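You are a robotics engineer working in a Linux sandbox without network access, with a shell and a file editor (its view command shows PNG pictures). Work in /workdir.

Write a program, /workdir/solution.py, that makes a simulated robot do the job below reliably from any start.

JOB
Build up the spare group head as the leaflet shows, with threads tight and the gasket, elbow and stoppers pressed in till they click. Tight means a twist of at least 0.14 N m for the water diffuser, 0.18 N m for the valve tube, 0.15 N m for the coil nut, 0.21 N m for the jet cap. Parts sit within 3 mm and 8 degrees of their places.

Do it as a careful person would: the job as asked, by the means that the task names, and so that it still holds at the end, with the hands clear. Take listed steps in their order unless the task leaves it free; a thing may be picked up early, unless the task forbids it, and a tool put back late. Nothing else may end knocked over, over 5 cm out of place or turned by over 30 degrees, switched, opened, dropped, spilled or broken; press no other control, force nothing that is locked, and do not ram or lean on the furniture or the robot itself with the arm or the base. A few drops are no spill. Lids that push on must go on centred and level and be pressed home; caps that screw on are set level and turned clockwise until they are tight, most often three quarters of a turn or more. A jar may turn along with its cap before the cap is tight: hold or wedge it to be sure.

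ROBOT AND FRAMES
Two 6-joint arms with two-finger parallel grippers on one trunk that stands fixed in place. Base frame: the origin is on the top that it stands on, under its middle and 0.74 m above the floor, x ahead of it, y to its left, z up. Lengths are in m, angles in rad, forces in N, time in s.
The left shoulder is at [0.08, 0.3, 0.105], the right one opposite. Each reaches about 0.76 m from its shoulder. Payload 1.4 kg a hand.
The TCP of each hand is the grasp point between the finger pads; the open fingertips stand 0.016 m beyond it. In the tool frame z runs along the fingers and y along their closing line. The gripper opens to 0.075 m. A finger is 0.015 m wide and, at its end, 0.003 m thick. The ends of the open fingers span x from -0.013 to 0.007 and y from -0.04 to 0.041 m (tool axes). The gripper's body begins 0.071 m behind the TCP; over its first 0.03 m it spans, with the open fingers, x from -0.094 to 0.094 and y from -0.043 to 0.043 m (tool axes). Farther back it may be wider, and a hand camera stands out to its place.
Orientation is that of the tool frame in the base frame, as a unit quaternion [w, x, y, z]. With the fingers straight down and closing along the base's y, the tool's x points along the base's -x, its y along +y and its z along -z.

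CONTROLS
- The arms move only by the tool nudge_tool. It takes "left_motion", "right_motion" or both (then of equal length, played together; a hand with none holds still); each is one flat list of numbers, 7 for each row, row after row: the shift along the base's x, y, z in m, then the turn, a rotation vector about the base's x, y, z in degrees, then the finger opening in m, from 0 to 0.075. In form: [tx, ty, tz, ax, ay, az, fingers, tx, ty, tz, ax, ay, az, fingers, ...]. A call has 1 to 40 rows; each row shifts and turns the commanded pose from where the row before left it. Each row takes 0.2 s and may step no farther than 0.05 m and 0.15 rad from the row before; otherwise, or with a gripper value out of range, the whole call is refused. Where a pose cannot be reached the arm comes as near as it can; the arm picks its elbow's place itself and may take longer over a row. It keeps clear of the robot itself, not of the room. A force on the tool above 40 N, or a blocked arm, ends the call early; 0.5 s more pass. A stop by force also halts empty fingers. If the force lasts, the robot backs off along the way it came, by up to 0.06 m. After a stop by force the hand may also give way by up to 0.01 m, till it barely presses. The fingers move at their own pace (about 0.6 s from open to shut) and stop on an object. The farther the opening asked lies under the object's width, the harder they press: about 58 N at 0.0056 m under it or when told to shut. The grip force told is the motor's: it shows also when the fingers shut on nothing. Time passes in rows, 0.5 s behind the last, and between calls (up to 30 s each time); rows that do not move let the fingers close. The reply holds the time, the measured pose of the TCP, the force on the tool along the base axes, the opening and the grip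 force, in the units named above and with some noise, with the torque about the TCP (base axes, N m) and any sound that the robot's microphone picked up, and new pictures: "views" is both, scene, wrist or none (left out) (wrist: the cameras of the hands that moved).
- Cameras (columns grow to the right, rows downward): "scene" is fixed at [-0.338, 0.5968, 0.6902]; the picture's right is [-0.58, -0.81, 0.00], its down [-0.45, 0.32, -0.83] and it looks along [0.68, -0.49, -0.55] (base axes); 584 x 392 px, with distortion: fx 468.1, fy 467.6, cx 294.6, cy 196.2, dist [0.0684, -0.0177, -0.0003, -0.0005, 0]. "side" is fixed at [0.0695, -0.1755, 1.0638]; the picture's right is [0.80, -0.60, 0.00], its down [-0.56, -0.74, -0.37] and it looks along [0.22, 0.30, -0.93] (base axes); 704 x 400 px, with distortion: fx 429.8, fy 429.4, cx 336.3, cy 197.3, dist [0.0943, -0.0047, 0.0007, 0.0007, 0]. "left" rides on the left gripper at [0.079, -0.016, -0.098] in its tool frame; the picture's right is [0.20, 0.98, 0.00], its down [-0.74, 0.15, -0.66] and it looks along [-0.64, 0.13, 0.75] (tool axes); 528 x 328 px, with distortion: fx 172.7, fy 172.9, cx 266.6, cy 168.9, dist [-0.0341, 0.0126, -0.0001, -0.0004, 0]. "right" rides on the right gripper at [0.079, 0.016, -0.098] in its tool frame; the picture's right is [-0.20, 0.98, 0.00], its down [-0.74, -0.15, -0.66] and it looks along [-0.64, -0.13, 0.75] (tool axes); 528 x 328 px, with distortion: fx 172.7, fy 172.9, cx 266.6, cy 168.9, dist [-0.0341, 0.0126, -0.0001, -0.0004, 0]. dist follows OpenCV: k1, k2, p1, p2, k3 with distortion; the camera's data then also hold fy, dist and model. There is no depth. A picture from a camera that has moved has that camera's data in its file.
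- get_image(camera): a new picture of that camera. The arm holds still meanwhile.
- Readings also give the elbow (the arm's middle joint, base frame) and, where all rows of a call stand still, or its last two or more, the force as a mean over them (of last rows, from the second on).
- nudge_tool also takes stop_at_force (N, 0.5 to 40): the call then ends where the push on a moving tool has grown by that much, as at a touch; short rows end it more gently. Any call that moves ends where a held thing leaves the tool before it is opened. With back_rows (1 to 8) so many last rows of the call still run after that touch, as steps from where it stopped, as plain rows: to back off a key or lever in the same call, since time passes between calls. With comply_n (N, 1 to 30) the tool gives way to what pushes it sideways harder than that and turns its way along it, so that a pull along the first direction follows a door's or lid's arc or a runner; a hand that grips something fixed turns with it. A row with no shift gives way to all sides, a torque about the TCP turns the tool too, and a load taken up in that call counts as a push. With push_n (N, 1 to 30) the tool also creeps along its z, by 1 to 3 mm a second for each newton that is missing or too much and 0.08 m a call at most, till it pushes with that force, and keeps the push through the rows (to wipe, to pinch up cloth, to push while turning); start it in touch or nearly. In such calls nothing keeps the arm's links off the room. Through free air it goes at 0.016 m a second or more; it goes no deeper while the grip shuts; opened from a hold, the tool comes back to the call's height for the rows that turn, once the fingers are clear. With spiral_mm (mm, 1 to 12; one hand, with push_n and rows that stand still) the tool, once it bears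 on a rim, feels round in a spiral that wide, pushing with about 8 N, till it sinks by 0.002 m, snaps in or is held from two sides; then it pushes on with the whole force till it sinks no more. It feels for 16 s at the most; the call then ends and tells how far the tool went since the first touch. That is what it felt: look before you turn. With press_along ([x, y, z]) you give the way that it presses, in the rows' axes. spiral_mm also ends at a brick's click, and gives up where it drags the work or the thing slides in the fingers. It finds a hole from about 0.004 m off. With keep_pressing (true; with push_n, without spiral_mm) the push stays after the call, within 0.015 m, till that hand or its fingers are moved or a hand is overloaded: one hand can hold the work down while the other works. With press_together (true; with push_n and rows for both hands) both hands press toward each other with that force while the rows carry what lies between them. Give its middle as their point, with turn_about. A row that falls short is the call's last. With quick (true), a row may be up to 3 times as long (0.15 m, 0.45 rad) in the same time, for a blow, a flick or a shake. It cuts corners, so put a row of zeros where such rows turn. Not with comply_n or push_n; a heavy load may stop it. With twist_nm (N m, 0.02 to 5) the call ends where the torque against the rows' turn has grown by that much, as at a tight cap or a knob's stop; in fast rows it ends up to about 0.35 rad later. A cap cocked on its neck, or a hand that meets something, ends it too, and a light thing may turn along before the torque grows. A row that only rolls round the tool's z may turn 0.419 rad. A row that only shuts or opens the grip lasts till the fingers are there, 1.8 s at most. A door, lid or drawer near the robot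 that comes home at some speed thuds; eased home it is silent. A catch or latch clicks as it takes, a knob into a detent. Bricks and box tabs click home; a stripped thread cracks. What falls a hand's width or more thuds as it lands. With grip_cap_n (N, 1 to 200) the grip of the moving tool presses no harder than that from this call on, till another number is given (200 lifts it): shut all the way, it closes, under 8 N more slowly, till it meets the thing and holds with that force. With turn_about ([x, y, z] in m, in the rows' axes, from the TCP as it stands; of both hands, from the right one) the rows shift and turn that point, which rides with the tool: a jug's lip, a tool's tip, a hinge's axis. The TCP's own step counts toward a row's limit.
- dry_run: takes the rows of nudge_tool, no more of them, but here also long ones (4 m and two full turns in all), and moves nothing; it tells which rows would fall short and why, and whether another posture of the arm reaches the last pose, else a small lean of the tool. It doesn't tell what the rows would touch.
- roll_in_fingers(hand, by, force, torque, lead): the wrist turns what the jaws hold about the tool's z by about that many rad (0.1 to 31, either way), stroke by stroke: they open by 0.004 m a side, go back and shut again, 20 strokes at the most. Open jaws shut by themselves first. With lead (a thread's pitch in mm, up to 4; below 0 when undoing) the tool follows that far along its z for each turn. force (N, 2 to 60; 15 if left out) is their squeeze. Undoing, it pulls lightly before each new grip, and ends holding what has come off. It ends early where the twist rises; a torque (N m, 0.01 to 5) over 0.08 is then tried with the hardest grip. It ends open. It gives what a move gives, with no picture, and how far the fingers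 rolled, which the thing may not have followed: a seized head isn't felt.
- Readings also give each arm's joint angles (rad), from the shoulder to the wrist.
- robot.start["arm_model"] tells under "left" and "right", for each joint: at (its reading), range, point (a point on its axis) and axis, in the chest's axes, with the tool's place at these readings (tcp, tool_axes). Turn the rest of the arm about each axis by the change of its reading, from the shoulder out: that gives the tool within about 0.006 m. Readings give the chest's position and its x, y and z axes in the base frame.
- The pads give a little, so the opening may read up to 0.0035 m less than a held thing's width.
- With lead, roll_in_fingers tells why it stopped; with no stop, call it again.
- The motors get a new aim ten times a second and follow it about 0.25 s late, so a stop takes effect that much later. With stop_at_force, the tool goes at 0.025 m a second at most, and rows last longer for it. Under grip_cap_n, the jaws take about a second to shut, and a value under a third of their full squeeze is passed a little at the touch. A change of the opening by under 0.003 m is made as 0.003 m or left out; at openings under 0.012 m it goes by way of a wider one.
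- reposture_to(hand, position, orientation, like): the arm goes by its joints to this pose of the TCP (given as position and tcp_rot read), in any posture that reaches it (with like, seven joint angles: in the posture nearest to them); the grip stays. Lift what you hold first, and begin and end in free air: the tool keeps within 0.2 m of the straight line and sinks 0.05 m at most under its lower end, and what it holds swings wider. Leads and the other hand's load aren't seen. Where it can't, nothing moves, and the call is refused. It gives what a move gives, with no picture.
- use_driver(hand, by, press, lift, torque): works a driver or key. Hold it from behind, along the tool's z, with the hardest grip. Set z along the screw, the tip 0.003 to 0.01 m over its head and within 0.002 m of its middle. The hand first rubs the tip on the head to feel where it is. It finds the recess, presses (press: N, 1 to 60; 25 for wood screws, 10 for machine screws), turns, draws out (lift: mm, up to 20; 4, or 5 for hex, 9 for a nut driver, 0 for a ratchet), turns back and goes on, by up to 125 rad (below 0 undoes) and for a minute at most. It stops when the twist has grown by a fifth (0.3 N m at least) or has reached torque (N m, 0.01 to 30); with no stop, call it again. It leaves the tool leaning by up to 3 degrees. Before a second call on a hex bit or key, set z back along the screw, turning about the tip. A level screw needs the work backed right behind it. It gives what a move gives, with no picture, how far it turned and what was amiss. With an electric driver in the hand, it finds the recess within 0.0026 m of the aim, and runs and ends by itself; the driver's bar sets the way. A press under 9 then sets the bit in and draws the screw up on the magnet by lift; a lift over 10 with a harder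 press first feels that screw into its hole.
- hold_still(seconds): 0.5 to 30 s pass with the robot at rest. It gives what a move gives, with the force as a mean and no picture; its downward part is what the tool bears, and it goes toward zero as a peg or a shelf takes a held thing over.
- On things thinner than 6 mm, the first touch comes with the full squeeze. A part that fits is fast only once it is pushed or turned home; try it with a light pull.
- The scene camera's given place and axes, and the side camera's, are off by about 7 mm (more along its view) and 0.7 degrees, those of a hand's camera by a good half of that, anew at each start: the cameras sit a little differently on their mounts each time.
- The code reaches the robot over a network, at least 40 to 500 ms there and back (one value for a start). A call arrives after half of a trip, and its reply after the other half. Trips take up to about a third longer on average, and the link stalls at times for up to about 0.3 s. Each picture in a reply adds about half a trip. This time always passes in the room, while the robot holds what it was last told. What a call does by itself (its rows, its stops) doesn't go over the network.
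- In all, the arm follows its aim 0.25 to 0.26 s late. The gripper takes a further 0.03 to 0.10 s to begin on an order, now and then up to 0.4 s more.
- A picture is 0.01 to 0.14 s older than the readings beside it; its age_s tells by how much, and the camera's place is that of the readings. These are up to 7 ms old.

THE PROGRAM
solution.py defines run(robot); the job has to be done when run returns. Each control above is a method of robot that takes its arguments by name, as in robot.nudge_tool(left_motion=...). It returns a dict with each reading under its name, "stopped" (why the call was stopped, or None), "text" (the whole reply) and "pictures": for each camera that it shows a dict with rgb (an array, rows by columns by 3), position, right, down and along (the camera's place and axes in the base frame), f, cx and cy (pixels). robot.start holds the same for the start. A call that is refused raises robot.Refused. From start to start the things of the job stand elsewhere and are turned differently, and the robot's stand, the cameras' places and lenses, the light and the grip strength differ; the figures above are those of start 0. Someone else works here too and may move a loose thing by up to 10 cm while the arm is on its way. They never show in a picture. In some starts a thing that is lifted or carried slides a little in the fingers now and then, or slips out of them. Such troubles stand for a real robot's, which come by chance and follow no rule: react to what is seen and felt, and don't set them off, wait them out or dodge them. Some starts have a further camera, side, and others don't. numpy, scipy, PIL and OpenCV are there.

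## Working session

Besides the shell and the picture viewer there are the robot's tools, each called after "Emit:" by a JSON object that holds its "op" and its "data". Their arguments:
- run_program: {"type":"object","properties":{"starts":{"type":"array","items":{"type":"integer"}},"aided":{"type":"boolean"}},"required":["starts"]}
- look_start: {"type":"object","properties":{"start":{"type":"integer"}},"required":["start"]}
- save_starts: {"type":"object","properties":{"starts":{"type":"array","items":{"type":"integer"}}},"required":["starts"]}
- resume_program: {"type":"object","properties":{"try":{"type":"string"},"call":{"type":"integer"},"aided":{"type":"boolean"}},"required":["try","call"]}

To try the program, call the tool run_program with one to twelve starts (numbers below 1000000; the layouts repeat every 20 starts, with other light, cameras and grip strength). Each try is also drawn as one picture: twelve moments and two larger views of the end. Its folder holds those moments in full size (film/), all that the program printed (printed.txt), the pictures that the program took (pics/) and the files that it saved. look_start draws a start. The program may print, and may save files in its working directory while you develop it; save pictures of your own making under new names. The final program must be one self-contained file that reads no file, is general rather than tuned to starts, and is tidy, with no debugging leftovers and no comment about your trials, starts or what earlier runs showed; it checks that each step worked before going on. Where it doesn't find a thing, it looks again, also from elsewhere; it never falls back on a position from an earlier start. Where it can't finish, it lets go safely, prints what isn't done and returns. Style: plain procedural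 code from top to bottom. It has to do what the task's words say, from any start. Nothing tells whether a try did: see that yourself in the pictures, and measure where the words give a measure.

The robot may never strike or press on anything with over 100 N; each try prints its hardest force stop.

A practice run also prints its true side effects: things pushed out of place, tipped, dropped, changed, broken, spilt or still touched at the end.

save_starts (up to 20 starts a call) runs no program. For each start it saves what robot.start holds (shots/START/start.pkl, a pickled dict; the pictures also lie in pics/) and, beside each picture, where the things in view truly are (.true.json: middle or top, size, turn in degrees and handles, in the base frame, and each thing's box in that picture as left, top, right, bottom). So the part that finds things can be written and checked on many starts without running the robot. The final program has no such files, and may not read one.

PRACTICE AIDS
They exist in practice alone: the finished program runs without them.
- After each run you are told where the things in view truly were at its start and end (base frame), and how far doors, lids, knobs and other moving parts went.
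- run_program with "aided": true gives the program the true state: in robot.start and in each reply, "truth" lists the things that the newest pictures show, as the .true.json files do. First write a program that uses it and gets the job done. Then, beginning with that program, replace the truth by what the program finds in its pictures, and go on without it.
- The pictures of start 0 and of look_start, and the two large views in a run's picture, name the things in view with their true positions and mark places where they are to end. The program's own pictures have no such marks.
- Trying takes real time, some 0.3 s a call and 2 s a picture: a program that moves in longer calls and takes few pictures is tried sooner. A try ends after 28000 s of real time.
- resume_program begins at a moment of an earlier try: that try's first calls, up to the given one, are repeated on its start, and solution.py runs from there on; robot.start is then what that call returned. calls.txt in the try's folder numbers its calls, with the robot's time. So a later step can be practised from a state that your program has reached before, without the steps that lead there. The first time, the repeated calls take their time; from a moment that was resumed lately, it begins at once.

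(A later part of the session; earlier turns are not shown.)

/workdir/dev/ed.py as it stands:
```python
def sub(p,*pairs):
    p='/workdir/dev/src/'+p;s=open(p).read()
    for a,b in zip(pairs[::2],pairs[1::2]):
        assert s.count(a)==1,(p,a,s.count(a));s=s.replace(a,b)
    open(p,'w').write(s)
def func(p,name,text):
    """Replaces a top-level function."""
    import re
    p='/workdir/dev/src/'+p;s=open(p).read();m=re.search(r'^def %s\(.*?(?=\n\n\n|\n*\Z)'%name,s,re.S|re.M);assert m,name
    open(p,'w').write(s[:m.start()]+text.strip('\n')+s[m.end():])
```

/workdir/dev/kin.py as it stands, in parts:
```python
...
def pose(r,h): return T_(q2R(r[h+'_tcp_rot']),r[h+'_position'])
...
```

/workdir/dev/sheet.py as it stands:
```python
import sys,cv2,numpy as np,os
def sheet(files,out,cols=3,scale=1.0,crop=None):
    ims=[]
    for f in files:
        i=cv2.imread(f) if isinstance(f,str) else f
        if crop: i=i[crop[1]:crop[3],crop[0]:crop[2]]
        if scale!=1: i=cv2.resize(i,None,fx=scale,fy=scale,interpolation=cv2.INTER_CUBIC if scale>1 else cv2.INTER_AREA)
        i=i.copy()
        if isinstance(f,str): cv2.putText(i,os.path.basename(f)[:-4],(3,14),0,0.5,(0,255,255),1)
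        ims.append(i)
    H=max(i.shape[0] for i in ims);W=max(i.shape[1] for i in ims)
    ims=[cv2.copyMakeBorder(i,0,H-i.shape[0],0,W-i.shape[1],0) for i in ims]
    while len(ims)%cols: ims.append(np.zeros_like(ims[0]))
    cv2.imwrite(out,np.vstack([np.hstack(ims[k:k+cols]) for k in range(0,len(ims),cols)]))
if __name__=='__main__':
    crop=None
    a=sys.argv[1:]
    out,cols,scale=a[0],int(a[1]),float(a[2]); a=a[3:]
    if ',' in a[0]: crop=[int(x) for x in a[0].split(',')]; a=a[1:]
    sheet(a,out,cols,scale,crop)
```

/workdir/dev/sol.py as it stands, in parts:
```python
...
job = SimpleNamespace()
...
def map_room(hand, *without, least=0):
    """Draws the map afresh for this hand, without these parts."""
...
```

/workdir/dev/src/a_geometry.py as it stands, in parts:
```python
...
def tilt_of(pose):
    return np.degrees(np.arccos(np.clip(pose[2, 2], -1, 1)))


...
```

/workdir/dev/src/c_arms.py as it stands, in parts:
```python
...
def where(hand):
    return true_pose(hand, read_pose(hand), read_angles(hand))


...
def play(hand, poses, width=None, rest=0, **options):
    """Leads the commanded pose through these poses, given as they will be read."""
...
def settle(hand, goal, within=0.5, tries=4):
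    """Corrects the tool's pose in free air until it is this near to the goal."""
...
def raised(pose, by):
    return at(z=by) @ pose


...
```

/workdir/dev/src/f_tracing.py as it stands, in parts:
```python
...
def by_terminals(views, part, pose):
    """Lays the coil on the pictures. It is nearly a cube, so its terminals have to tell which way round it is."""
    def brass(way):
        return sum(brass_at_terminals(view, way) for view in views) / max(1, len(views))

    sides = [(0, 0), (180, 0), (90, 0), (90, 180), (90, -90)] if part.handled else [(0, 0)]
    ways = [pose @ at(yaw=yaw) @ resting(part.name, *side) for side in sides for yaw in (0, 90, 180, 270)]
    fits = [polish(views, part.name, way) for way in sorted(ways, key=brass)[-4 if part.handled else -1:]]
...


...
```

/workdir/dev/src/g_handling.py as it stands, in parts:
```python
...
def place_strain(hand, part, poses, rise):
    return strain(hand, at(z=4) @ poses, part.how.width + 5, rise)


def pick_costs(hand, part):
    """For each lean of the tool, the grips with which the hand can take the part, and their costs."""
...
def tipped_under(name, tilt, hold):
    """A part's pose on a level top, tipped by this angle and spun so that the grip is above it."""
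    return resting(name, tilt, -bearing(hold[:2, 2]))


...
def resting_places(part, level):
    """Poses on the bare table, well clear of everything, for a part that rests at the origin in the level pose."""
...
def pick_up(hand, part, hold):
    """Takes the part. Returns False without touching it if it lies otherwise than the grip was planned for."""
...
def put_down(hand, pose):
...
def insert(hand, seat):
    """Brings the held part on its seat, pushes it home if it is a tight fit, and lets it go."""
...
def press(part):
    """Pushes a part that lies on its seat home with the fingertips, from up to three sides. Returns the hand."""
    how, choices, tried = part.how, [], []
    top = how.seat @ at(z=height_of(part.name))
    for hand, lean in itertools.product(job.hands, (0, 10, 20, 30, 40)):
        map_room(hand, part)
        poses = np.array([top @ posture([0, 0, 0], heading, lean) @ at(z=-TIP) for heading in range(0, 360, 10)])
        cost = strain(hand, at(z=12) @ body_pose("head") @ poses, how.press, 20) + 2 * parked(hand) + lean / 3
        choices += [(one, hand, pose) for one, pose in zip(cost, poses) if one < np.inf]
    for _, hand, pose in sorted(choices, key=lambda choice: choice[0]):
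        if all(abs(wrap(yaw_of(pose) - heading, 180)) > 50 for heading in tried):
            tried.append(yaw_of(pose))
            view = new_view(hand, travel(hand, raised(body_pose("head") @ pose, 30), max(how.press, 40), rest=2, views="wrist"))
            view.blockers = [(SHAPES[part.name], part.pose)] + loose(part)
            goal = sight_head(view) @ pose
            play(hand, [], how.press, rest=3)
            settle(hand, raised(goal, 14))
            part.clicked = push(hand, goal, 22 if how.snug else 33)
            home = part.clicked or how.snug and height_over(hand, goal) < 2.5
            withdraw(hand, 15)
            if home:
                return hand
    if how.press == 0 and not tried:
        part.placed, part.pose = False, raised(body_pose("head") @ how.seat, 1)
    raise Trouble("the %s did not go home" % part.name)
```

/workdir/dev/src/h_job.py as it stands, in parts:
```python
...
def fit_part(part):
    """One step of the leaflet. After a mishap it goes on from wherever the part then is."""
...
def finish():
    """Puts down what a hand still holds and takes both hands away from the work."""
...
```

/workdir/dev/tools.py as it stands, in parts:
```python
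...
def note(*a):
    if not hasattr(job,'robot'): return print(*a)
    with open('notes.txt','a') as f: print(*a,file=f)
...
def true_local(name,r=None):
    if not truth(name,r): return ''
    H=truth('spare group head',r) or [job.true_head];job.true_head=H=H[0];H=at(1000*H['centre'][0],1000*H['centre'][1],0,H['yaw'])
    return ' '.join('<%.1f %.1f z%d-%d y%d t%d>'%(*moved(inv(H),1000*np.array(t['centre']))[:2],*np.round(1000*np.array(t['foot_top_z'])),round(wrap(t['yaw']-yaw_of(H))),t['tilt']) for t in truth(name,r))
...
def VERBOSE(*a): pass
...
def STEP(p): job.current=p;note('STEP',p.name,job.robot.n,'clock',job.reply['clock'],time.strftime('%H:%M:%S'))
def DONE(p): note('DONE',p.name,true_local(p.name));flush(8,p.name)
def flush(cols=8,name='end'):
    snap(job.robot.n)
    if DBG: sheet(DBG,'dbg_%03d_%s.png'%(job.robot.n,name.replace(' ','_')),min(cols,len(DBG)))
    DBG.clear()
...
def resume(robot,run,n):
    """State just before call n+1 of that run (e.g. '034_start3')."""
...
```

```bash
cd /workdir; awk '/STEP blue gasket/{f=1;print;next} /^STEP/{f=0} f' runs/056_start80/notes.txt | grep -vE "^   obs|^    end|  low [0-9]" | cut -c1-150 | awk '/^  push/{p=$0;n++;if(n==1)print;next} {if(n>1)print p " (" n ")";n=0;print}' | head -60
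```

```text
STEP blue gasket 115 clock 322.9 03:59:26
 plan 115 left cost 3.0 lean 0 direct
  pick m0.76 n248 err [ 4.1  4.1 -1. ] yaw 90 tilt 0.4/0
  gripped 125 7.4 9.6 [-0.4  0.1  1.1]
  crept [-0.3 -0.2  0.5] [np.float64(0.76)]
  low m0.76 n264 err [ 4.5  3.5 -1. ] yaw 89 tilt 0.9/0
  held [0. 0.]:0.73 m0.73 n264 err [ 4.8  3.1 -1.6] yaw 89 tilt 0.9/0
  held [0. 0.]:0.62 m0.62 n264 err [ 3.5 -0.2 -0.7] yaw 90 tilt 0.6/0
  held [0. 0.]:0.65 m0.65 n264 err [ 2.1 -0.5 -1.6] yaw 90 tilt 0.2/0
  over 131 <-70.6 0.5 z63-72 y70 t1>
  held up 135 [ 0.4 -0.7  0.4] lag 5.2 <-71.0 2.7 z57-70 y70 t3>
  open 137 8.2 <-71.3 1.7 z40-73 y71 t21>
  push 144 [ 0.3  0.7 13.5] [ 0.4 -0.3  3. ] <-71.6 0.8 z38-74 y71 t20>
  push 177 [4.  3.1 8.4] [-4.1  3.3 33.6] <-77.9 0.5 z51-70 y70 t6> (27)
TROUBLE 178 the blue gasket did not go home <-77.2 -0.8 z51-68 y70 t5>
  hue [0.]
  inspect [0. 0. 0. 0. 0. 0. 0. 0. 0. 0. 0. 0. 0. 0.] <-79.0 -3.4 z45-70 y69 t11>
  hue [0.15]
  insp 1 m0.35 n0 err [ -3.4  -4.9 -11. ] yaw 90 tilt 0.0/11
  insp 1 m0.35 n0 err [ -3.4  -4.9 -11. ] yaw 90 tilt 0.0/11
  inspect [0.23 0.23 0.35 0.35 0.32 0.3  0.29 0.29 0.29 0.28 0.3  0.31 0.3  0.3 ] <-79.0 -3.4 z45-70 y69 t11>
  elsewhere 0.4 []
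  push 190 [ 0.3 -0.6 10.4] [ 0.3 -0.5  0.4] <-79.0 -3.4 z45-70 y69 t11>
  push 227 [ 0.9 -0.7  3.2] [-3.9 -1.1 26.4] <-72.8 -7.2 z46-65 y140 t7> (31)
  #228 nudge_tool: stopped in row 3 (left hand): the force on the tool passed its limit at 40 N (the readings are from after the stop); the commanded 
TROUBLE 228 stopped in row 3 (left hand): the force on the tool passed its limit at 40 N (the readings are from after the stop); the commanded pose is
  hue [0.]
  inspect [0. 0. 0. 0. 0. 0. 0. 0. 0. 0. 0. 0. 0. 0.] <-70.9 -7.8 z47-56 y140 t0>
  hue [0.36]
  insp 0 m0.40 n0 err [ 5.5 -6.8 -6. ] yaw 19 tilt 0.0/0
  insp 0 m0.40 n0 err [ 5.5 -6.8 -6. ] yaw 19 tilt 0.0/0
  inspect [0.38 0.37 0.4  0.39 0.37 0.34 0.31 0.28 0.28 0.28 0.3  0.32 0.33 0.32] <-70.9 -7.8 z47-56 y140 t0>
  elsewhere 0.53 []
  push 240 [-0.7  0.  11.5] [0.  0.5 3. ] <-70.2 -9.0 z47-59 y140 t2>
  push 277 [ 0.   0.4 -3.3] [-4.6  2.6 33. ] <-70.3 -5.8 z44-57 y139 t2> (33)
TROUBLE 278 the blue gasket did not go home <-70.6 -6.8 z46-56 y138 t1>
  hue [0.]
  inspect [0. 0. 0. 0. 0. 0. 0. 0. 0. 0. 0. 0. 0. 0.] <-70.6 -6.8 z46-56 y138 t1>
  hue [0.44]
  insp 1 m0.42 n0 err [ 5.5 -5.9 -5. ] yaw 21 tilt 0.0/1
  insp 1 m0.42 n0 err [ 5.5 -5.9 -5. ] yaw 21 tilt 0.0/1
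  inspect [0.38 0.38 0.41 0.42 0.4  0.36 0.32 0.3  0.31 0.32 0.33 0.34 0.35 0.32] <-70.6 -6.8 z46-56 y138 t1>
  elsewhere 0.57 []
  push 289 [-0.3 -0.3 11. ] [-0.1 -0.4  1.5] <-70.6 -6.8 z47-56 y138 t1>
  push 325 [-0.2  0.  -2.1] [-6.2  1.2 33.2] <-69.8 -3.9 z44-56 y135 t2> (33)
TROUBLE 326 the blue gasket did not go home <-70.7 -3.6 z45-56 y135 t1>
  hue [0.]
  inspect [0. 0. 0. 0. 0. 0. 0. 0. 0. 0. 0. 0. 0. 0.] <-70.7 -3.6 z45-56 y135 t1>
  hue [0.69]
  insp 4 m0.39 n0 err [ 4.5 -2.6 -2. ] yaw 24 tilt 0.0/1
  insp 4 m0.39 n0 err [ 4.5 -2.6 -2. ] yaw 24 tilt 0.0/1
  inspect [0.29 0.29 0.33 0.36 0.37 0.37 0.39 0.38 0.35 0.31 0.28 0.26 0.26 0.26] <-70.7 -3.6 z45-56 y135 t1>
  elsewhere 0.63 []
  push 338 [ 0.5 -0.6 11.5] [ 0.5 -1.1  1.7] <-70.7 -3.6 z46-56 y135 t1>
  push 344 [-1.3  0.7  0.7] [-2.2 -0.2 10.3] <-72.8 0.1 z42-51 y135 t0> (7)
  #345 nudge_tool: heard: snap
  push 345 [-1.7  1.1 -0.5] [-2.1  1.1 13. ] <-71.8 -0.2 z41-50 y135 t0>
DONE blue gasket <-71.8 -0.2 z41-50 y135 t0>
```

```bash
cd /workdir; cat > /tmp/e.py <<'E'
import sys; sys.path.insert(0,'/workdir/dev')
from ed import *
sub('f_tracing.py','''    VERBOSE("  brass", np.round([brass(way) for way in ways[:4]], 2), [(round(tilt_of(one.pose)), round(one.match, 2), round(brass(one.pose), 2)) for one in fits])  #dev
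    return max(fits, key=lambda one: one.match + brass(one.pose) / 2 + 0.02 * one.pose[2, 2])
''','''    for one in fits:
        one.merit += brass(one.pose) / 2 + 0.02 * one.pose[2, 2] - 0.2
    return max(fits, key=lambda one: one.merit)
''')
E
python /tmp/e.py; for d in runs/049_* runs/052_* runs/053_* runs/056_*; do awk -v d=$(basename $d) '/STEP blue gasket/{f=1;a=$4;next} /^STEP/{if(f)print d, o, "|", h, "|", op, "calls", $(NF-3)-a;f=0} f&&/^  over/&&!o{o=substr($0,index($0,"<"))} f&&/^  held up/&&!op{h=substr($0,index($0,"<"))} f&&/^  open/&&!op{op=substr($0,index($0,"<"))}' $d/notes.txt; done | sed 's/ y-\?[0-9]*//g'
```

```text
049_start36 <-71.1 0.4 z65-73 t0> | <-70.4 -0.4 z56-66 t0> | <-72.5 0.5 z43-51 t0> calls 38
049_start37 <-72.0 0.0 z62-71 t1> | <-71.0 0.0 z55-64 t1> | <-72.0 0.0 z43-51 t0> calls 39
049_start39 <-71.3 0.3 z62-71 t0> | <-70.8 -0.6 z55-64 t0> | <-71.9 1.2 z43-51 t0> calls 37
049_start42 <-70.6 0.8 z60-71 t1> | <-70.6 0.8 z53-64 t1> | <-71.3 -0.5 z43-51 t0> calls 40
049_start43 <-72.8 -1.3 z65-74 t1> | <-72.1 -0.1 z55-65 t1> | <-71.2 0.2 z43-51 t0> calls 40
049_start45 <-73.5 -1.3 z63-72 t1> | <-73.0 0.7 z53-63 t1> | <-72.3 -0.5 z43-51 t0> calls 37
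049_start49 <-72.1 0.4 z63-72 t1> | <-71.6 -1.0 z55-65 t1> | <-72.1 0.4 z43-51 t0> calls 36
052_start44 <-71.8 -0.2 z62-72 t1> | <-71.8 -0.2 z55-64 t1> | <-71.8 -0.2 z43-51 t0> calls 52
052_start47 <-73.0 0.5 z63-73 t0> | <-72.6 -0.4 z55-65 t1> | <-72.6 -0.4 z43-51 t0> calls 32
052_start56 <-71.1 0.4 z64-73 t0> | <-70.4 -0.4 z57-66 t0> | <-71.8 -0.3 z43-51 t0> calls 38
052_start57 <-73.0 0.0 z61-71 t1> | <-72.0 -1.0 z55-64 t1> | <-72.0 -1.0 z43-51 t0> calls 39
052_start59 <-71.3 0.3 z63-73 t1> | <-70.5 0.8 z56-67 t1> | <-71.9 1.2 z43-51 t0> calls 44
052_start60 <-71.6 0.8 z63-73 t1> | <-71.6 0.8 z56-67 t1> | <-71.8 -0.2 z43-51 t0> calls 36
052_start62 <-71.0 -1.4 z61-72 t1> | <-71.0 -1.4 z57-67 t1> | <-71.3 -0.5 z43-51 t0> calls 34
052_start63 <-72.4 0.9 z63-73 t1> | <-72.1 -0.1 z57-66 t1> | <-72.1 -0.1 z43-51 t0> calls 37
053_start61 <-72.0 0.3 z62-72 t1> | <-72.5 1.2 z55-65 t1> | <-72.0 0.3 z43-51 t0> calls 38
053_start65 <-71.5 -1.7 z62-72 t1> | <-72.0 0.4 z56-65 t1> | <-72.3 -0.5 z43-51 t0> calls 33
053_start66 <-72.8 -1.2 z61-72 t1> | <-72.8 -1.2 z55-64 t0> | <-72.8 -1.2 z43-51 t0> calls 39
053_start67 <-74.3 1.0 z63-73 t1> | <-73.9 0.1 z58-66 t0> | <-71.7 -0.0 z43-51 t0> calls 37
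053_start68 <-72.1 -0.9 z62-71 t0> | <-70.8 -0.4 z57-65 t0> | <-71.7 0.0 z43-51 t0> calls 33
053_start69 <-72.5 -0.6 z61-72 t2> | <-73.0 0.8 z56-66 t1> | <-72.1 0.4 z43-51 t0> calls 36
053_start70 <-73.0 -1.4 z63-73 t1> | <-71.7 0.1 z54-65 t1> | <-72.5 0.8 z43-51 t0> calls 37
053_start71 <-71.4 0.5 z61-71 t1> | <-72.4 0.4 z55-65 t1> | <-72.3 -0.6 z43-51 t0> calls 34
056_start72 <-71.7 -1.1 z61-71 t1> | <-72.5 -0.5 z56-65 t0> | <-72.5 -0.5 z43-51 t0> calls 32
056_start73 <-70.2 1.3 z62-71 t0> | <-71.3 0.5 z55-65 t0> | <-71.3 0.5 z43-51 t0> calls 34
056_start74 <-72.6 -0.2 z63-73 t1> | <-71.6 -0.3 z56-66 t1> | <-72.4 0.8 z43-51 t0> calls 35
056_start75 <-71.5 -1.0 z62-72 t1> | <-71.5 -1.0 z55-64 t1> | <-72.2 -0.3 z43-51 t0> calls 38
056_start78 <-72.5 0.0 z63-73 t1> | <-72.5 0.0 z57-66 t0> | <-71.6 -0.4 z43-51 t0> calls 37
056_start80 <-70.6 0.5 z63-72 t1> | <-71.0 2.7 z57-70 t3> | <-71.3 1.7 z40-73 t21> calls 231
056_start82 <-72.3 -0.7 z61-71 t1> | <-70.3 -0.2 z54-65 t1> | <-71.3 -0.5 z43-51 t0> calls 40
056_start83 <-71.5 1.2 z63-73 t1> | <-72.4 0.9 z57-67 t1> | <-72.4 0.9 z43-51 t0> calls 34
```

```bash
cd /workdir; cat > /tmp/e.py <<'E'
import sys; sys.path.insert(0,'/workdir/dev')
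from ed import *
sub('g_handling.py','''            play(hand, [], how.press, rest=3)
            settle(hand, raised(goal, 14))
''','''            play(hand, [], min(how.press, 36), rest=3)
            settle(hand, raised(goal, 14))
            play(hand, [], how.press, rest=3)
''','''    """Pushes a part that lies on its seat home with the fingertips, from up to three sides. Returns the hand."""
''','''    """Pushes a part that lies on its seat home with the fingertips, from up to three sides. Returns the hand.
    Over the gasket they first spread from the inside, which frees it if it hangs on the cup's edge."""
''')
E
python /tmp/e.py; cat > solution.py <<'E'
import sys; sys.path.insert(0,'/workdir/dev')
import tools
from tools import *
def run(robot):
    resume(robot,'056_start80',670)
    try:
        for p in list(job.parts)[:3]: STEP(p);fit_part(p);DONE(p)
        p=job.parts[0];STEP(p);h=job.right
        map_room(h,p);hold=[g for c,g in pick_costs(h,p) if 25<180-tilt_of(g)<45][0]
        while not pick_up(h,p,hold): pass
        poses=resting_places(p,raised(tipped_under(p.name,65,hold),2));map_room(h,p)
        cost=place_strain(h,p,poses@hold,30)+norm(poses[:,:3,3]-where(h)[:3,3],axis=1)/50
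        put_down(h,poses[cost.argmin()]);p.pose=None
        note('TIPPED',job.robot.n,true_local(p.name));fit_part(p);DONE(p)
        finish()
    except Exception: note('FAILED',traceback.format_exc()[-1200:])
    finally: flush();note('END',job.robot.n,job.reply['clock'],[p.name for p in job.parts])
E
```

```text
(no output)
```

Emit:
{"op": "resume_program", "data": {"try": "056_start80", "call": 670, "aided": true}}

```text
start 80: the program ran to its end; ended at 1887 s after 233 calls; force stops 1, the hardest at 40 N; side effects: none; picture: runs/057_start80/film.png
truly, at the start (base frame, m): spare group head middle [0.276, 0.053, 0.028], turned -164.0 degrees; shower cup middle [0.253, 0.437, 0.016], turned -90.0 degrees; valve seal middle [0.243, 0.36, 0.02], turned -90.0 degrees; valve plunger middle [0.298, 0.504, 0.014], turned 43.0 degrees; solenoid coil middle [0.354, 0.325, 0.024], turned -90.0 degrees; coil washer middle [0.246, -0.117, 0.019], turned -90.0 degrees; flow jet middle [0.286, -0.18, 0.017], turned 25.0 degrees; jet strainer middle [0.315, -0.344, 0.011], turned 28.0 degrees; copper ring middle [0.356, -0.18, 0.019], turned -90.0 degrees; water diffuser middle [0.246, 0.303, 0.012], turned -90.0 degrees; blue gasket middle [0.343, 0.433, 0.01], turned -90.0 degrees; valve tube middle [0.301, 0.3, 0.041], turned -90.0 degrees; coil nut middle [0.301, -0.117, 0.011], turned -90.0 degrees; drain elbow middle [0.358, -0.117, 0.017], turned -90.0 degrees; jet cap middle [0.365, -0.236, 0.019], turned 144.0 degrees; red stopper middle [0.272, -0.241, 0.016], turned -131.0 degrees
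truly, at the end (base frame, m): spare group head middle [0.276, 0.053, 0.028], turned -164.0 degrees; shower cup middle [0.345, 0.073, 0.05], turned -164.0 degrees; valve seal middle [0.269, 0.051, 0.049], turned -164.0 degrees; solenoid coil middle [0.267, 0.056, 0.079], turned -168.0 degrees; coil washer middle [0.268, 0.051, 0.098], turned -134.0 degrees; flow jet middle [0.215, 0.035, 0.051], turned 35.0 degrees; jet strainer middle [0.215, 0.035, 0.059], turned 165.0 degrees; copper ring middle [0.215, 0.035, 0.049], turned -144.0 degrees; water diffuser middle [0.346, 0.073, 0.05], turned 165.0 degrees; blue gasket middle [0.346, 0.073, 0.046], turned -29.0 degrees; valve tube middle [0.269, 0.051, 0.085], turned 147.0 degrees; coil nut middle [0.269, 0.051, 0.103], turned -94.0 degrees; drain elbow middle [0.27, 0.044, 0.121], turned -165.0 degrees; jet cap middle [0.215, 0.035, 0.063], turned 72.0 degrees; red stopper middle [0.272, -0.241, 0.016], turned -131.0 degrees; red stopper middle [0.25, -0.343, 0.01], turned -20.0 degrees
```

```bash
cd /workdir; grep -vE "^   obs|^    end|  low [0-9]|  push|  stroke|  tilts|  hue|  insp|crept" runs/057_start80/notes.txt | awk '/STEP coil washer/{f=1} /STEP drain/{f=0} !f' | cut -c1-140 | head -60
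```

```text
STEP solenoid coil 670 clock 1389.8 08:07:14
  candidate [354. 306.  22.] 0.77 <-127.3 -208.0 z6-40 y-69 t90>
  found solenoid coil [350. 288.  22.] tilt 90 merit 0.77
 plan 673 left cost 25.8 lean 55 [270.28 178.96   5.81]
  pick m0.42 n160 err [ 7.5 -2.   0.7] yaw 129 tilt 89.9/90
  gripped 683 36.3 39.0 [ 0.8  0.1 -1.5]
  low m0.05 n181 err [ 5.7 -2.5  1.3] yaw 94 tilt 89.7/90
  shut [-2.5  0. ]:0.21 m0.06 n183 err [ 6.6 -2.3  2.6] yaw 2 tilt 86.3/87
  held [-1.5  0. ]:0.17 m0.06 n183 err [ 6.6 -2.3  2.6] yaw 2 tilt 86.3/87
  held [0. 0.]:0.12 m0.12 n180 err [4.7 5.8 3.2] yaw -0 tilt 21.4/22
  open 693 20.3 <-31.7 -110.5 z0-36 y122 t0>
  candidate [281. 175.  -1.] 0.85 <-31.7 -110.5 z0-36 y122 t0>
  found solenoid coil [281. 175.  17.] tilt 0 merit 0.85
 plan 697 left cost 4.8 lean 10 direct
  pick m0.54 n226 err [ 5.8  7.3 -1.6] yaw -0 tilt 0.1/0
  gripped 705 33.5 36.8 [ 0.6  0.4 -1.5]
  low m0.48 n200 err [ 6.1  6.9 -0.9] yaw -0 tilt 0.0/0
  held [0. 0.]:0.48 m0.48 n200 err [ 5.9  6.  -0.7] yaw -1 tilt 1.0/1
  held [-0.5 -0. ]:0.41 m0.40 n201 err [ 5.1 -4.3 -0.3] yaw 0 tilt 0.2/1
  held [-0.5 -0. ]:0.42 m0.40 n201 err [ 5.5 -4.4 -0. ] yaw -0 tilt 0.5/1
  over 713 <10.4 -7.2 z123-160 y6 t1>
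  held up 731 [ 0.6 -0.5 -1.2] lag 6.8 <8.8 -5.6 z61-97 y6 t0>
  open 733 8.2 <8.8 -5.6 z61-97 y5 t0>
DONE solenoid coil <8.8 -5.6 z61-97 y5 t0>
STEP drain elbow 847 clock 1744.8 08:22:06
  pick m0.31 n91 err [-6.6  0.2  0.2] yaw -0 tilt 0.1/0
  gripped 858 16.0 58.2 [-0.3  0.2  0.7]
  low m0.38 n60 err [-6.2 -0.6  0.4] yaw 1 tilt 0.1/0
  held [0.5 0. ]:0.28 m0.27 n60 err [-5.6  0.2  1. ] yaw 1 tilt 0.4/0
  held [0. 0.]:0.46 m0.46 n62 err [ 0.5 -1.6  6.7] yaw 0 tilt 63.4/63
  open 868 19.9 <159.3 207.1 z0-21 y164 t0>
TIPPED 869 <159.3 207.1 z0-21 y164 t0>
  candidate [ 180. -197.    0.] 0.58 <159.3 207.1 z0-21 y164 t0>
  found drain elbow [ 180. -197.   11.] tilt 0 merit 0.58
 plan 872 right cost 13.2 lean 10 direct
  pick m0.28 n85 err [ 1.8 -1.9  0.7] yaw -5 tilt 0.0/0
  gripped 880 15.6 57.7 [-0.4 -0.5 -0.3]
  low m0.18 n53 err [-1.5 -4.   0.8] yaw -2 tilt 0.0/2
  shut [-3.5 -0. ]:0.36 m0.09 n54 err [-1.  -3.   0.9] yaw -2 tilt 0.4/2
  held [0. 0.]:0.37 m0.37 n64 err [-0.2 -6.4  0.9] yaw -2 tilt 0.4/2
  held [-0.5 -0. ]:0.29 m0.28 n68 err [2.  5.9 1.4] yaw 0 tilt 0.3/1
  held [-0.5 -0. ]:0.34 m0.33 n67 err [2.1 5.9 0.1] yaw 1 tilt 0.3/2
  over 886 <7.7 5.1 z123-145 y-1 t2>
  held up 889 [-0.2  0.   7.6] lag 6.6 <7.0 6.3 z118-140 y-1 t2>
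  held up 892 [-0.9 -0.2  0. ] lag 6.1 <8.2 7.0 z110-133 y-1 t2>
  #900 nudge_tool: heard: snap
  open 902 7.8 <8.2 7.0 z110-131 y-1 t0>
DONE drain elbow <8.2 7.0 z110-131 y-1 t0>
END 903 1887.2 ['red stopper', 'red stopper']
```

```bash
cd /workdir; grep "STEP drain" runs/056_start74/notes.txt; n=$(grep "STEP drain" runs/056_start74/notes.txt | awk '{print $4}'); cat > solution.py <<E
import sys; sys.path.insert(0,'/workdir/dev')
import tools
from tools import *
def run(robot):
    resume(robot,'056_start74',$n)
    try:
        p=job.parts[0];STEP(p);h=job.right
        map_room(h,p);hold=[g for c,g in pick_costs(h,p) if 33<180-tilt_of(g)<45][0]
        while not pick_up(h,p,hold): pass
        poses=resting_places(p,raised(tipped_under(p.name,80,hold),2));map_room(h,p)
        cost=place_strain(h,p,poses@hold,30)+norm(poses[:,:3,3]-where(h)[:3,3],axis=1)/50
        note('cost',cost.min());put_down(h,poses[cost.argmin()]);p.pose=None
        note('TIPPED',job.robot.n,true_local(p.name));fit_part(p);DONE(p)
        finish()
    except Exception: note('FAILED',traceback.format_exc()[-1200:])
    finally: flush();note('END',job.robot.n,job.reply['clock'],[p.name for p in job.parts])
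E
cat dev/build.py; python dev/build.py /tmp/final.py; wc -l /tmp/final.py; python -m pyflakes /tmp/final.py 2>&1 | head; awk 'length>135' /tmp/final.py | cut -c1-170
```

```text
STEP drain elbow 598 clock 1183.0 04:27:19
import glob,os,sys,re
d=os.path.dirname(os.path.abspath(__file__))
def source(): return ''.join(open(f).read() for f in sorted(glob.glob(d+'/src/*.py')))
def final():
    s=''.join(l for l in source().splitlines(True) if not l.rstrip().endswith('#dev'))
    s=re.sub(r'\n+(# -{20,})',r'\n\n\n\1',s)
    return s.rstrip('\n')+'\n'
if __name__=='__main__':
    s=final();compile(s,'solution.py','exec');open(sys.argv[1] if len(sys.argv)>1 else d+'/sol.py','w').write(s);print(s.count('\n'),'lines')
2286 lines
2286 /tmp/final.py
python3.13: No module named pyflakes
```

Emit:
{"op": "resume_program", "data": {"try": "056_start74", "call": 598, "aided": true}}

```text
start 74: the program ran to its end; ended at 2207 s after 180 calls; force stops 0; side effects: none; picture: runs/058_start74/film.png
truly, at the start (base frame, m): spare group head middle [0.247, 0.061, 0.028], turned -173.0 degrees; shower cup middle [0.253, 0.387, 0.016], turned -90.0 degrees; valve seal middle [0.243, 0.31, 0.02], turned -90.0 degrees; valve plunger middle [0.282, 0.325, 0.02], turned 87.0 degrees; solenoid coil middle [0.354, 0.275, 0.024], turned -90.0 degrees; coil washer middle [0.246, -0.167, 0.019], turned -90.0 degrees; flow jet middle [0.299, -0.278, 0.017], turned -10.0 degrees; jet strainer middle [0.353, -0.273, 0.017], turned -58.0 degrees; copper ring middle [0.356, -0.23, 0.019], turned -90.0 degrees; water diffuser middle [0.246, 0.253, 0.012], turned -90.0 degrees; blue gasket middle [0.343, 0.383, 0.01], turned -90.0 degrees; valve tube middle [0.301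, 0.25, 0.041], turned -90.0 degrees; coil nut middle [0.301, -0.167, 0.011], turned -90.0 degrees; drain elbow middle [0.358, -0.167, 0.017], turned -90.0 degrees; jet cap middle [0.299, -0.391, 0.013], turned -70.0 degrees; red stopper middle [0.368, -0.347, 0.016], turned 97.0 degrees
truly, at the end (base frame, m): spare group head middle [0.247, 0.061, 0.028], turned -173.0 degrees; shower cup middle [0.318, 0.07, 0.05], turned 178.0 degrees; valve seal middle [0.239, 0.06, 0.049], turned -155.0 degrees; valve plunger middle [0.239, 0.06, 0.062], turned 23.0 degrees; solenoid coil middle [0.239, 0.065, 0.079], turned -174.0 degrees; coil washer middle [0.239, 0.061, 0.098], turned -88.0 degrees; flow jet middle [0.184, 0.053, 0.051], turned 134.0 degrees; jet strainer middle [0.183, 0.054, 0.059], turned -159.0 degrees; copper ring middle [0.183, 0.053, 0.049], turned -116.0 degrees; water diffuser middle [0.318, 0.069, 0.05], turned -142.0 degrees; blue gasket middle [0.318, 0.069, 0.046], turned 100.0 degrees; valve tube middle [0.239, 0.06, 0.085], turned -94.0 degrees; coil nut middle [0.239, 0.06, 0.103], turned -66.0 degrees; drain elbow middle [0.135, -0.224, 0.007], turned 81.0 degrees; jet cap middle [0.183, 0.053, 0.063], turned 32.0 degrees; red stopper middle [0.364, -0.347, 0.016], turned 101.0 degrees
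```

```bash
cd /workdir; grep -vE "^   obs|^    end|  low [0-9]|  push|  stroke|  tilts|  hue|  insp|crept" runs/058_start74/notes.txt | cut -c1-140 | head -50
```

```text
STEP drain elbow 598 clock 1183.0 09:54:05
  pick m0.36 n91 err [-3.2  4.9  0.1] yaw 0 tilt 0.1/0
  gripped 609 15.7 56.9 [-0.1  0.1 -1. ]
  low m0.42 n55 err [-3.3  5.  -0. ] yaw -1 tilt 0.1/0
  held [0.5 0. ]:0.26 m0.25 n55 err [-2.7  5.3  1. ] yaw -1 tilt 0.1/0
cost 18.731378667754406
  held [0. 0.]:0.40 m0.40 n55 err [ 4.8 -1.2  7.7] yaw 3 tilt 79.2/78
  open 619 20.3 <145.9 269.2 z-4-18 y-106 t90>
TIPPED 620 <145.9 269.2 z-4-18 y-106 t90>
  candidate [ 148. -218.    0.] 0.51 <145.9 269.2 z-4-18 y-106 t90>
  candidate [ 153. -221.    9.] 0.48 <145.9 269.2 z-4-18 y-106 t90>
  candidate [ 120. -214.    9.] 0.47 <145.9 269.2 z-4-18 y-106 t90>
  candidate [ 148. -221.    0.] 0.51 <145.9 269.2 z-4-18 y-106 t90>
  candidate [ 135. -217.   -0.] 0.47 <145.9 269.2 z-4-18 y-106 t90>
  candidate [ 149. -219.   -0.] 0.54 <145.9 269.2 z-4-18 y-106 t90>
  candidate [ 119. -215.    9.] 0.50 <145.9 269.2 z-4-18 y-106 t90>
  candidate [ 120. -215.    8.] 0.47 <145.9 269.2 z-4-18 y-106 t90>
  candidate [ 149. -218.   -0.] 0.55 <145.9 269.2 z-4-18 y-106 t90>
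  found drain elbow [ 149. -218.   10.] tilt 0 merit 0.55
 plan 685 left cost 24.7 lean 40 direct
  #687 nudge_tool: left hand out of reach, approached as far as the arm can: row 27 (row 27: the arm would meet the robot's body; short by 0
TROUBLE 687 the left arm fell short <145.9 269.2 z-4-18 y-106 t90>
 plan 690 left cost 30.8 lean 35 direct
  pick m0.22 n87 err [12.4  7.9  4.2] yaw 35 tilt 0.0/90
 plan 692 left cost 24.4 lean 35 direct
  pick m0.15 n93 err [11.6  8.   4.3] yaw -3 tilt 0.0/90
TROUBLE 694 the drain elbow is not where it was <145.9 269.2 z-4-18 y-106 t90>
  candidate [ 149. -219.   -0.] 0.62 <145.9 269.2 z-4-18 y-106 t90>
  found drain elbow [ 149. -219.   10.] tilt 0 merit 0.62
 plan 701 left cost 31.0 lean 35 direct
  pick m0.22 n85 err [11.2  8.1  4.3] yaw 39 tilt 0.0/90
  rivals 3 0.25
 plan 704 left cost 22.1 lean 35 direct
  pick m0.16 n91 err [13.3  8.4  4.1] yaw 4 tilt 0.0/90
TROUBLE 706 the drain elbow is not where it was <145.9 269.2 z-4-18 y-106 t90>
  candidate [ 148. -221.    0.] 0.54 <145.9 269.2 z-4-18 y-106 t90>
  candidate [ 149. -218.   -0.] 0.65 <145.9 269.2 z-4-18 y-106 t90>
  found drain elbow [ 149. -218.   10.] tilt 0 merit 0.65
 plan 713 left cost 30.9 lean 35 direct
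  pick m0.20 n93 err [10.3  6.9  4.3] yaw -12 tilt 0.0/90
  rivals 4 0.24
 plan 716 right cost 9.3 lean 10 [150. -75.   0.]
  pick m0.23 n85 err [9.3 5.3 5. ] yaw 80 tilt 0.0/90
 plan 719 left cost 31.6 lean 35 direct
  pick m0.21 n93 err [8.6 5.8 5.1] yaw -19 tilt 0.0/90
 plan 722 right cost 12.7 lean 10 [150. -75.   0.]
  pick m0.25 n83 err [8.5 5.7 5.7] yaw 80 tilt 0.0/90
 plan 725 left cost 31.7 lean 35 direct
  pick m0.19 n91 err [8.7 6.1 5.6] yaw -26 tilt 0.0/90
TROUBLE 728 the drain elbow is not where it was <145.9 269.2 z-4-18 y-106 t90>
```

```bash
cd /workdir; ls dev dev/src; wc -l dev/src/*; grep -n "SPINS\|LYING_GRIPS\|needs_righting\|let_go_in\|\.middle\b" dev/src/*.py | head -60
```

```text
dev:
__pycache__
ba.py
ba3.pkl
bigba.py
both.sh
build.py
cal.py
crops.py
devlib.py
ed.py
fing.pkl
fing.py
fing2.py
kin.py
lg.py
m1.py
m2.pkl
m2.py
m3.py
m4.py
m5.pkl
m5.py
n.sh
s.sh
sheet.py
sol.py
sol_048.py
sol_dev.py
sol_v1.py
src
src_old1
src_old10
src_old2
src_old3
src_old4
src_old5
src_old6
src_old7
src_old8
src_old9
t1.py
t10.py
t11.py
t12.py
t13.py
t14.py
t15.py
t16.py
t17.py
t18.py
t19.py
t2.py
t20.py
t21.py
t22.py
t23.py
t24.py
t25.py
t26.py
t27.py
t28.py
t29.py
t3.py
t30.py
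t31.py
t32.py
t33.py
t34.py
t35.py
t36.py
t37.py
t38.py
t39.py
t4.py
t40.py
t41.py
t42.py
t43.py
t44.py
t45.py
t46.py
t47.py
t48.py
t49.py
t5.py
t50.py
t51.py
t52.py
t53.py
t54.py
t55.py
t56.py
t57.py
t58.py
t59.py
t6.py
t60.py
t61.py
t62.py
t63.py
t7.py
t8.py
t9.py
tools.py
tr.sh
vis.py

dev/src:
a_geometry.py
b_things.py
c_arms.py
d_pictures.py
e_room.py
f_survey.py
f_tracing.py
g_handling.py
h_job.py
   192 dev/src/a_geometry.py
    95 dev/src/b_things.py
   283 dev/src/c_arms.py
   295 dev/src/d_pictures.py
   186 dev/src/e_room.py
   173 dev/src/f_survey.py
   322 dev/src/f_tracing.py
   634 dev/src/g_handling.py
   135 dev/src/h_job.py
  2315 total
dev/src/a_geometry.py:146:            pieces.append(circle(solid.middle, solid.radius, z, step))
dev/src/a_geometry.py:151:            away = eye[:2] - solid.middle
dev/src/a_geometry.py:153:            corners = solid.middle + solid.radius * np.c_[np.cos(angle), np.sin(angle)]
dev/src/a_geometry.py:156:        pieces.append(circle(solid.middle, solid.hole, solid.high, step))
dev/src/a_geometry.py:178:            first, last = round_span(eye[:2] - solid.middle, rays[:, :2], solid.radius + grow)
dev/src/a_geometry.py:187:            first, last = round_span(eye[:2] - solid.middle, rays[:, :2], solid.hole - grow)
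dev/src/b_things.py:56:SPINS = {"drain elbow": [-13, 193]}
dev/src/b_things.py:57:LYING_GRIPS = {"drain elbow": {"width": 30.5, "middle": 6.75, "depth": 5}}
dev/src/e_room.py:15:    corners = circle(solid.middle, solid.radius, 0, 5)[:, :2] if solid.corners is None else solid.corners
dev/src/f_tracing.py:32:    spots = circle(solid.middle, radius, solid.high - 1, 99)[::2, :3]
dev/src/f_tracing.py:61:        return ([at(yaw=yaw) @ on_its_side(name, spin) for yaw in range(0, 360, 15) for spin in SPINS.get(name, [0])]
dev/src/g_handling.py:41:    return np.array([posture([0, how.middle, how.hold], heading, lean) @ at(0, aside, how.depth - TIP - lift)
dev/src/g_handling.py:74:def needs_righting(part):
dev/src/g_handling.py:78:def let_go_in(part, hold):
dev/src/g_handling.py:83:    return at(yaw=bearing(hold[:2, 2])) @ tipped_under(part.name, 20, hold) if needs_righting(part) else at()
dev/src/g_handling.py:93:                ends = targets @ let_go_in(part, hold)
dev/src/h_job.py:11:        part.how = SimpleNamespace(**{**vars(part.step), **LYING_GRIPS.get(lies(part) and part.name, {})})
dev/src/h_job.py:12:        plan = None if needs_righting(part) else plan_carry(part, seats(part), approach_of(part.how) + 8)
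```

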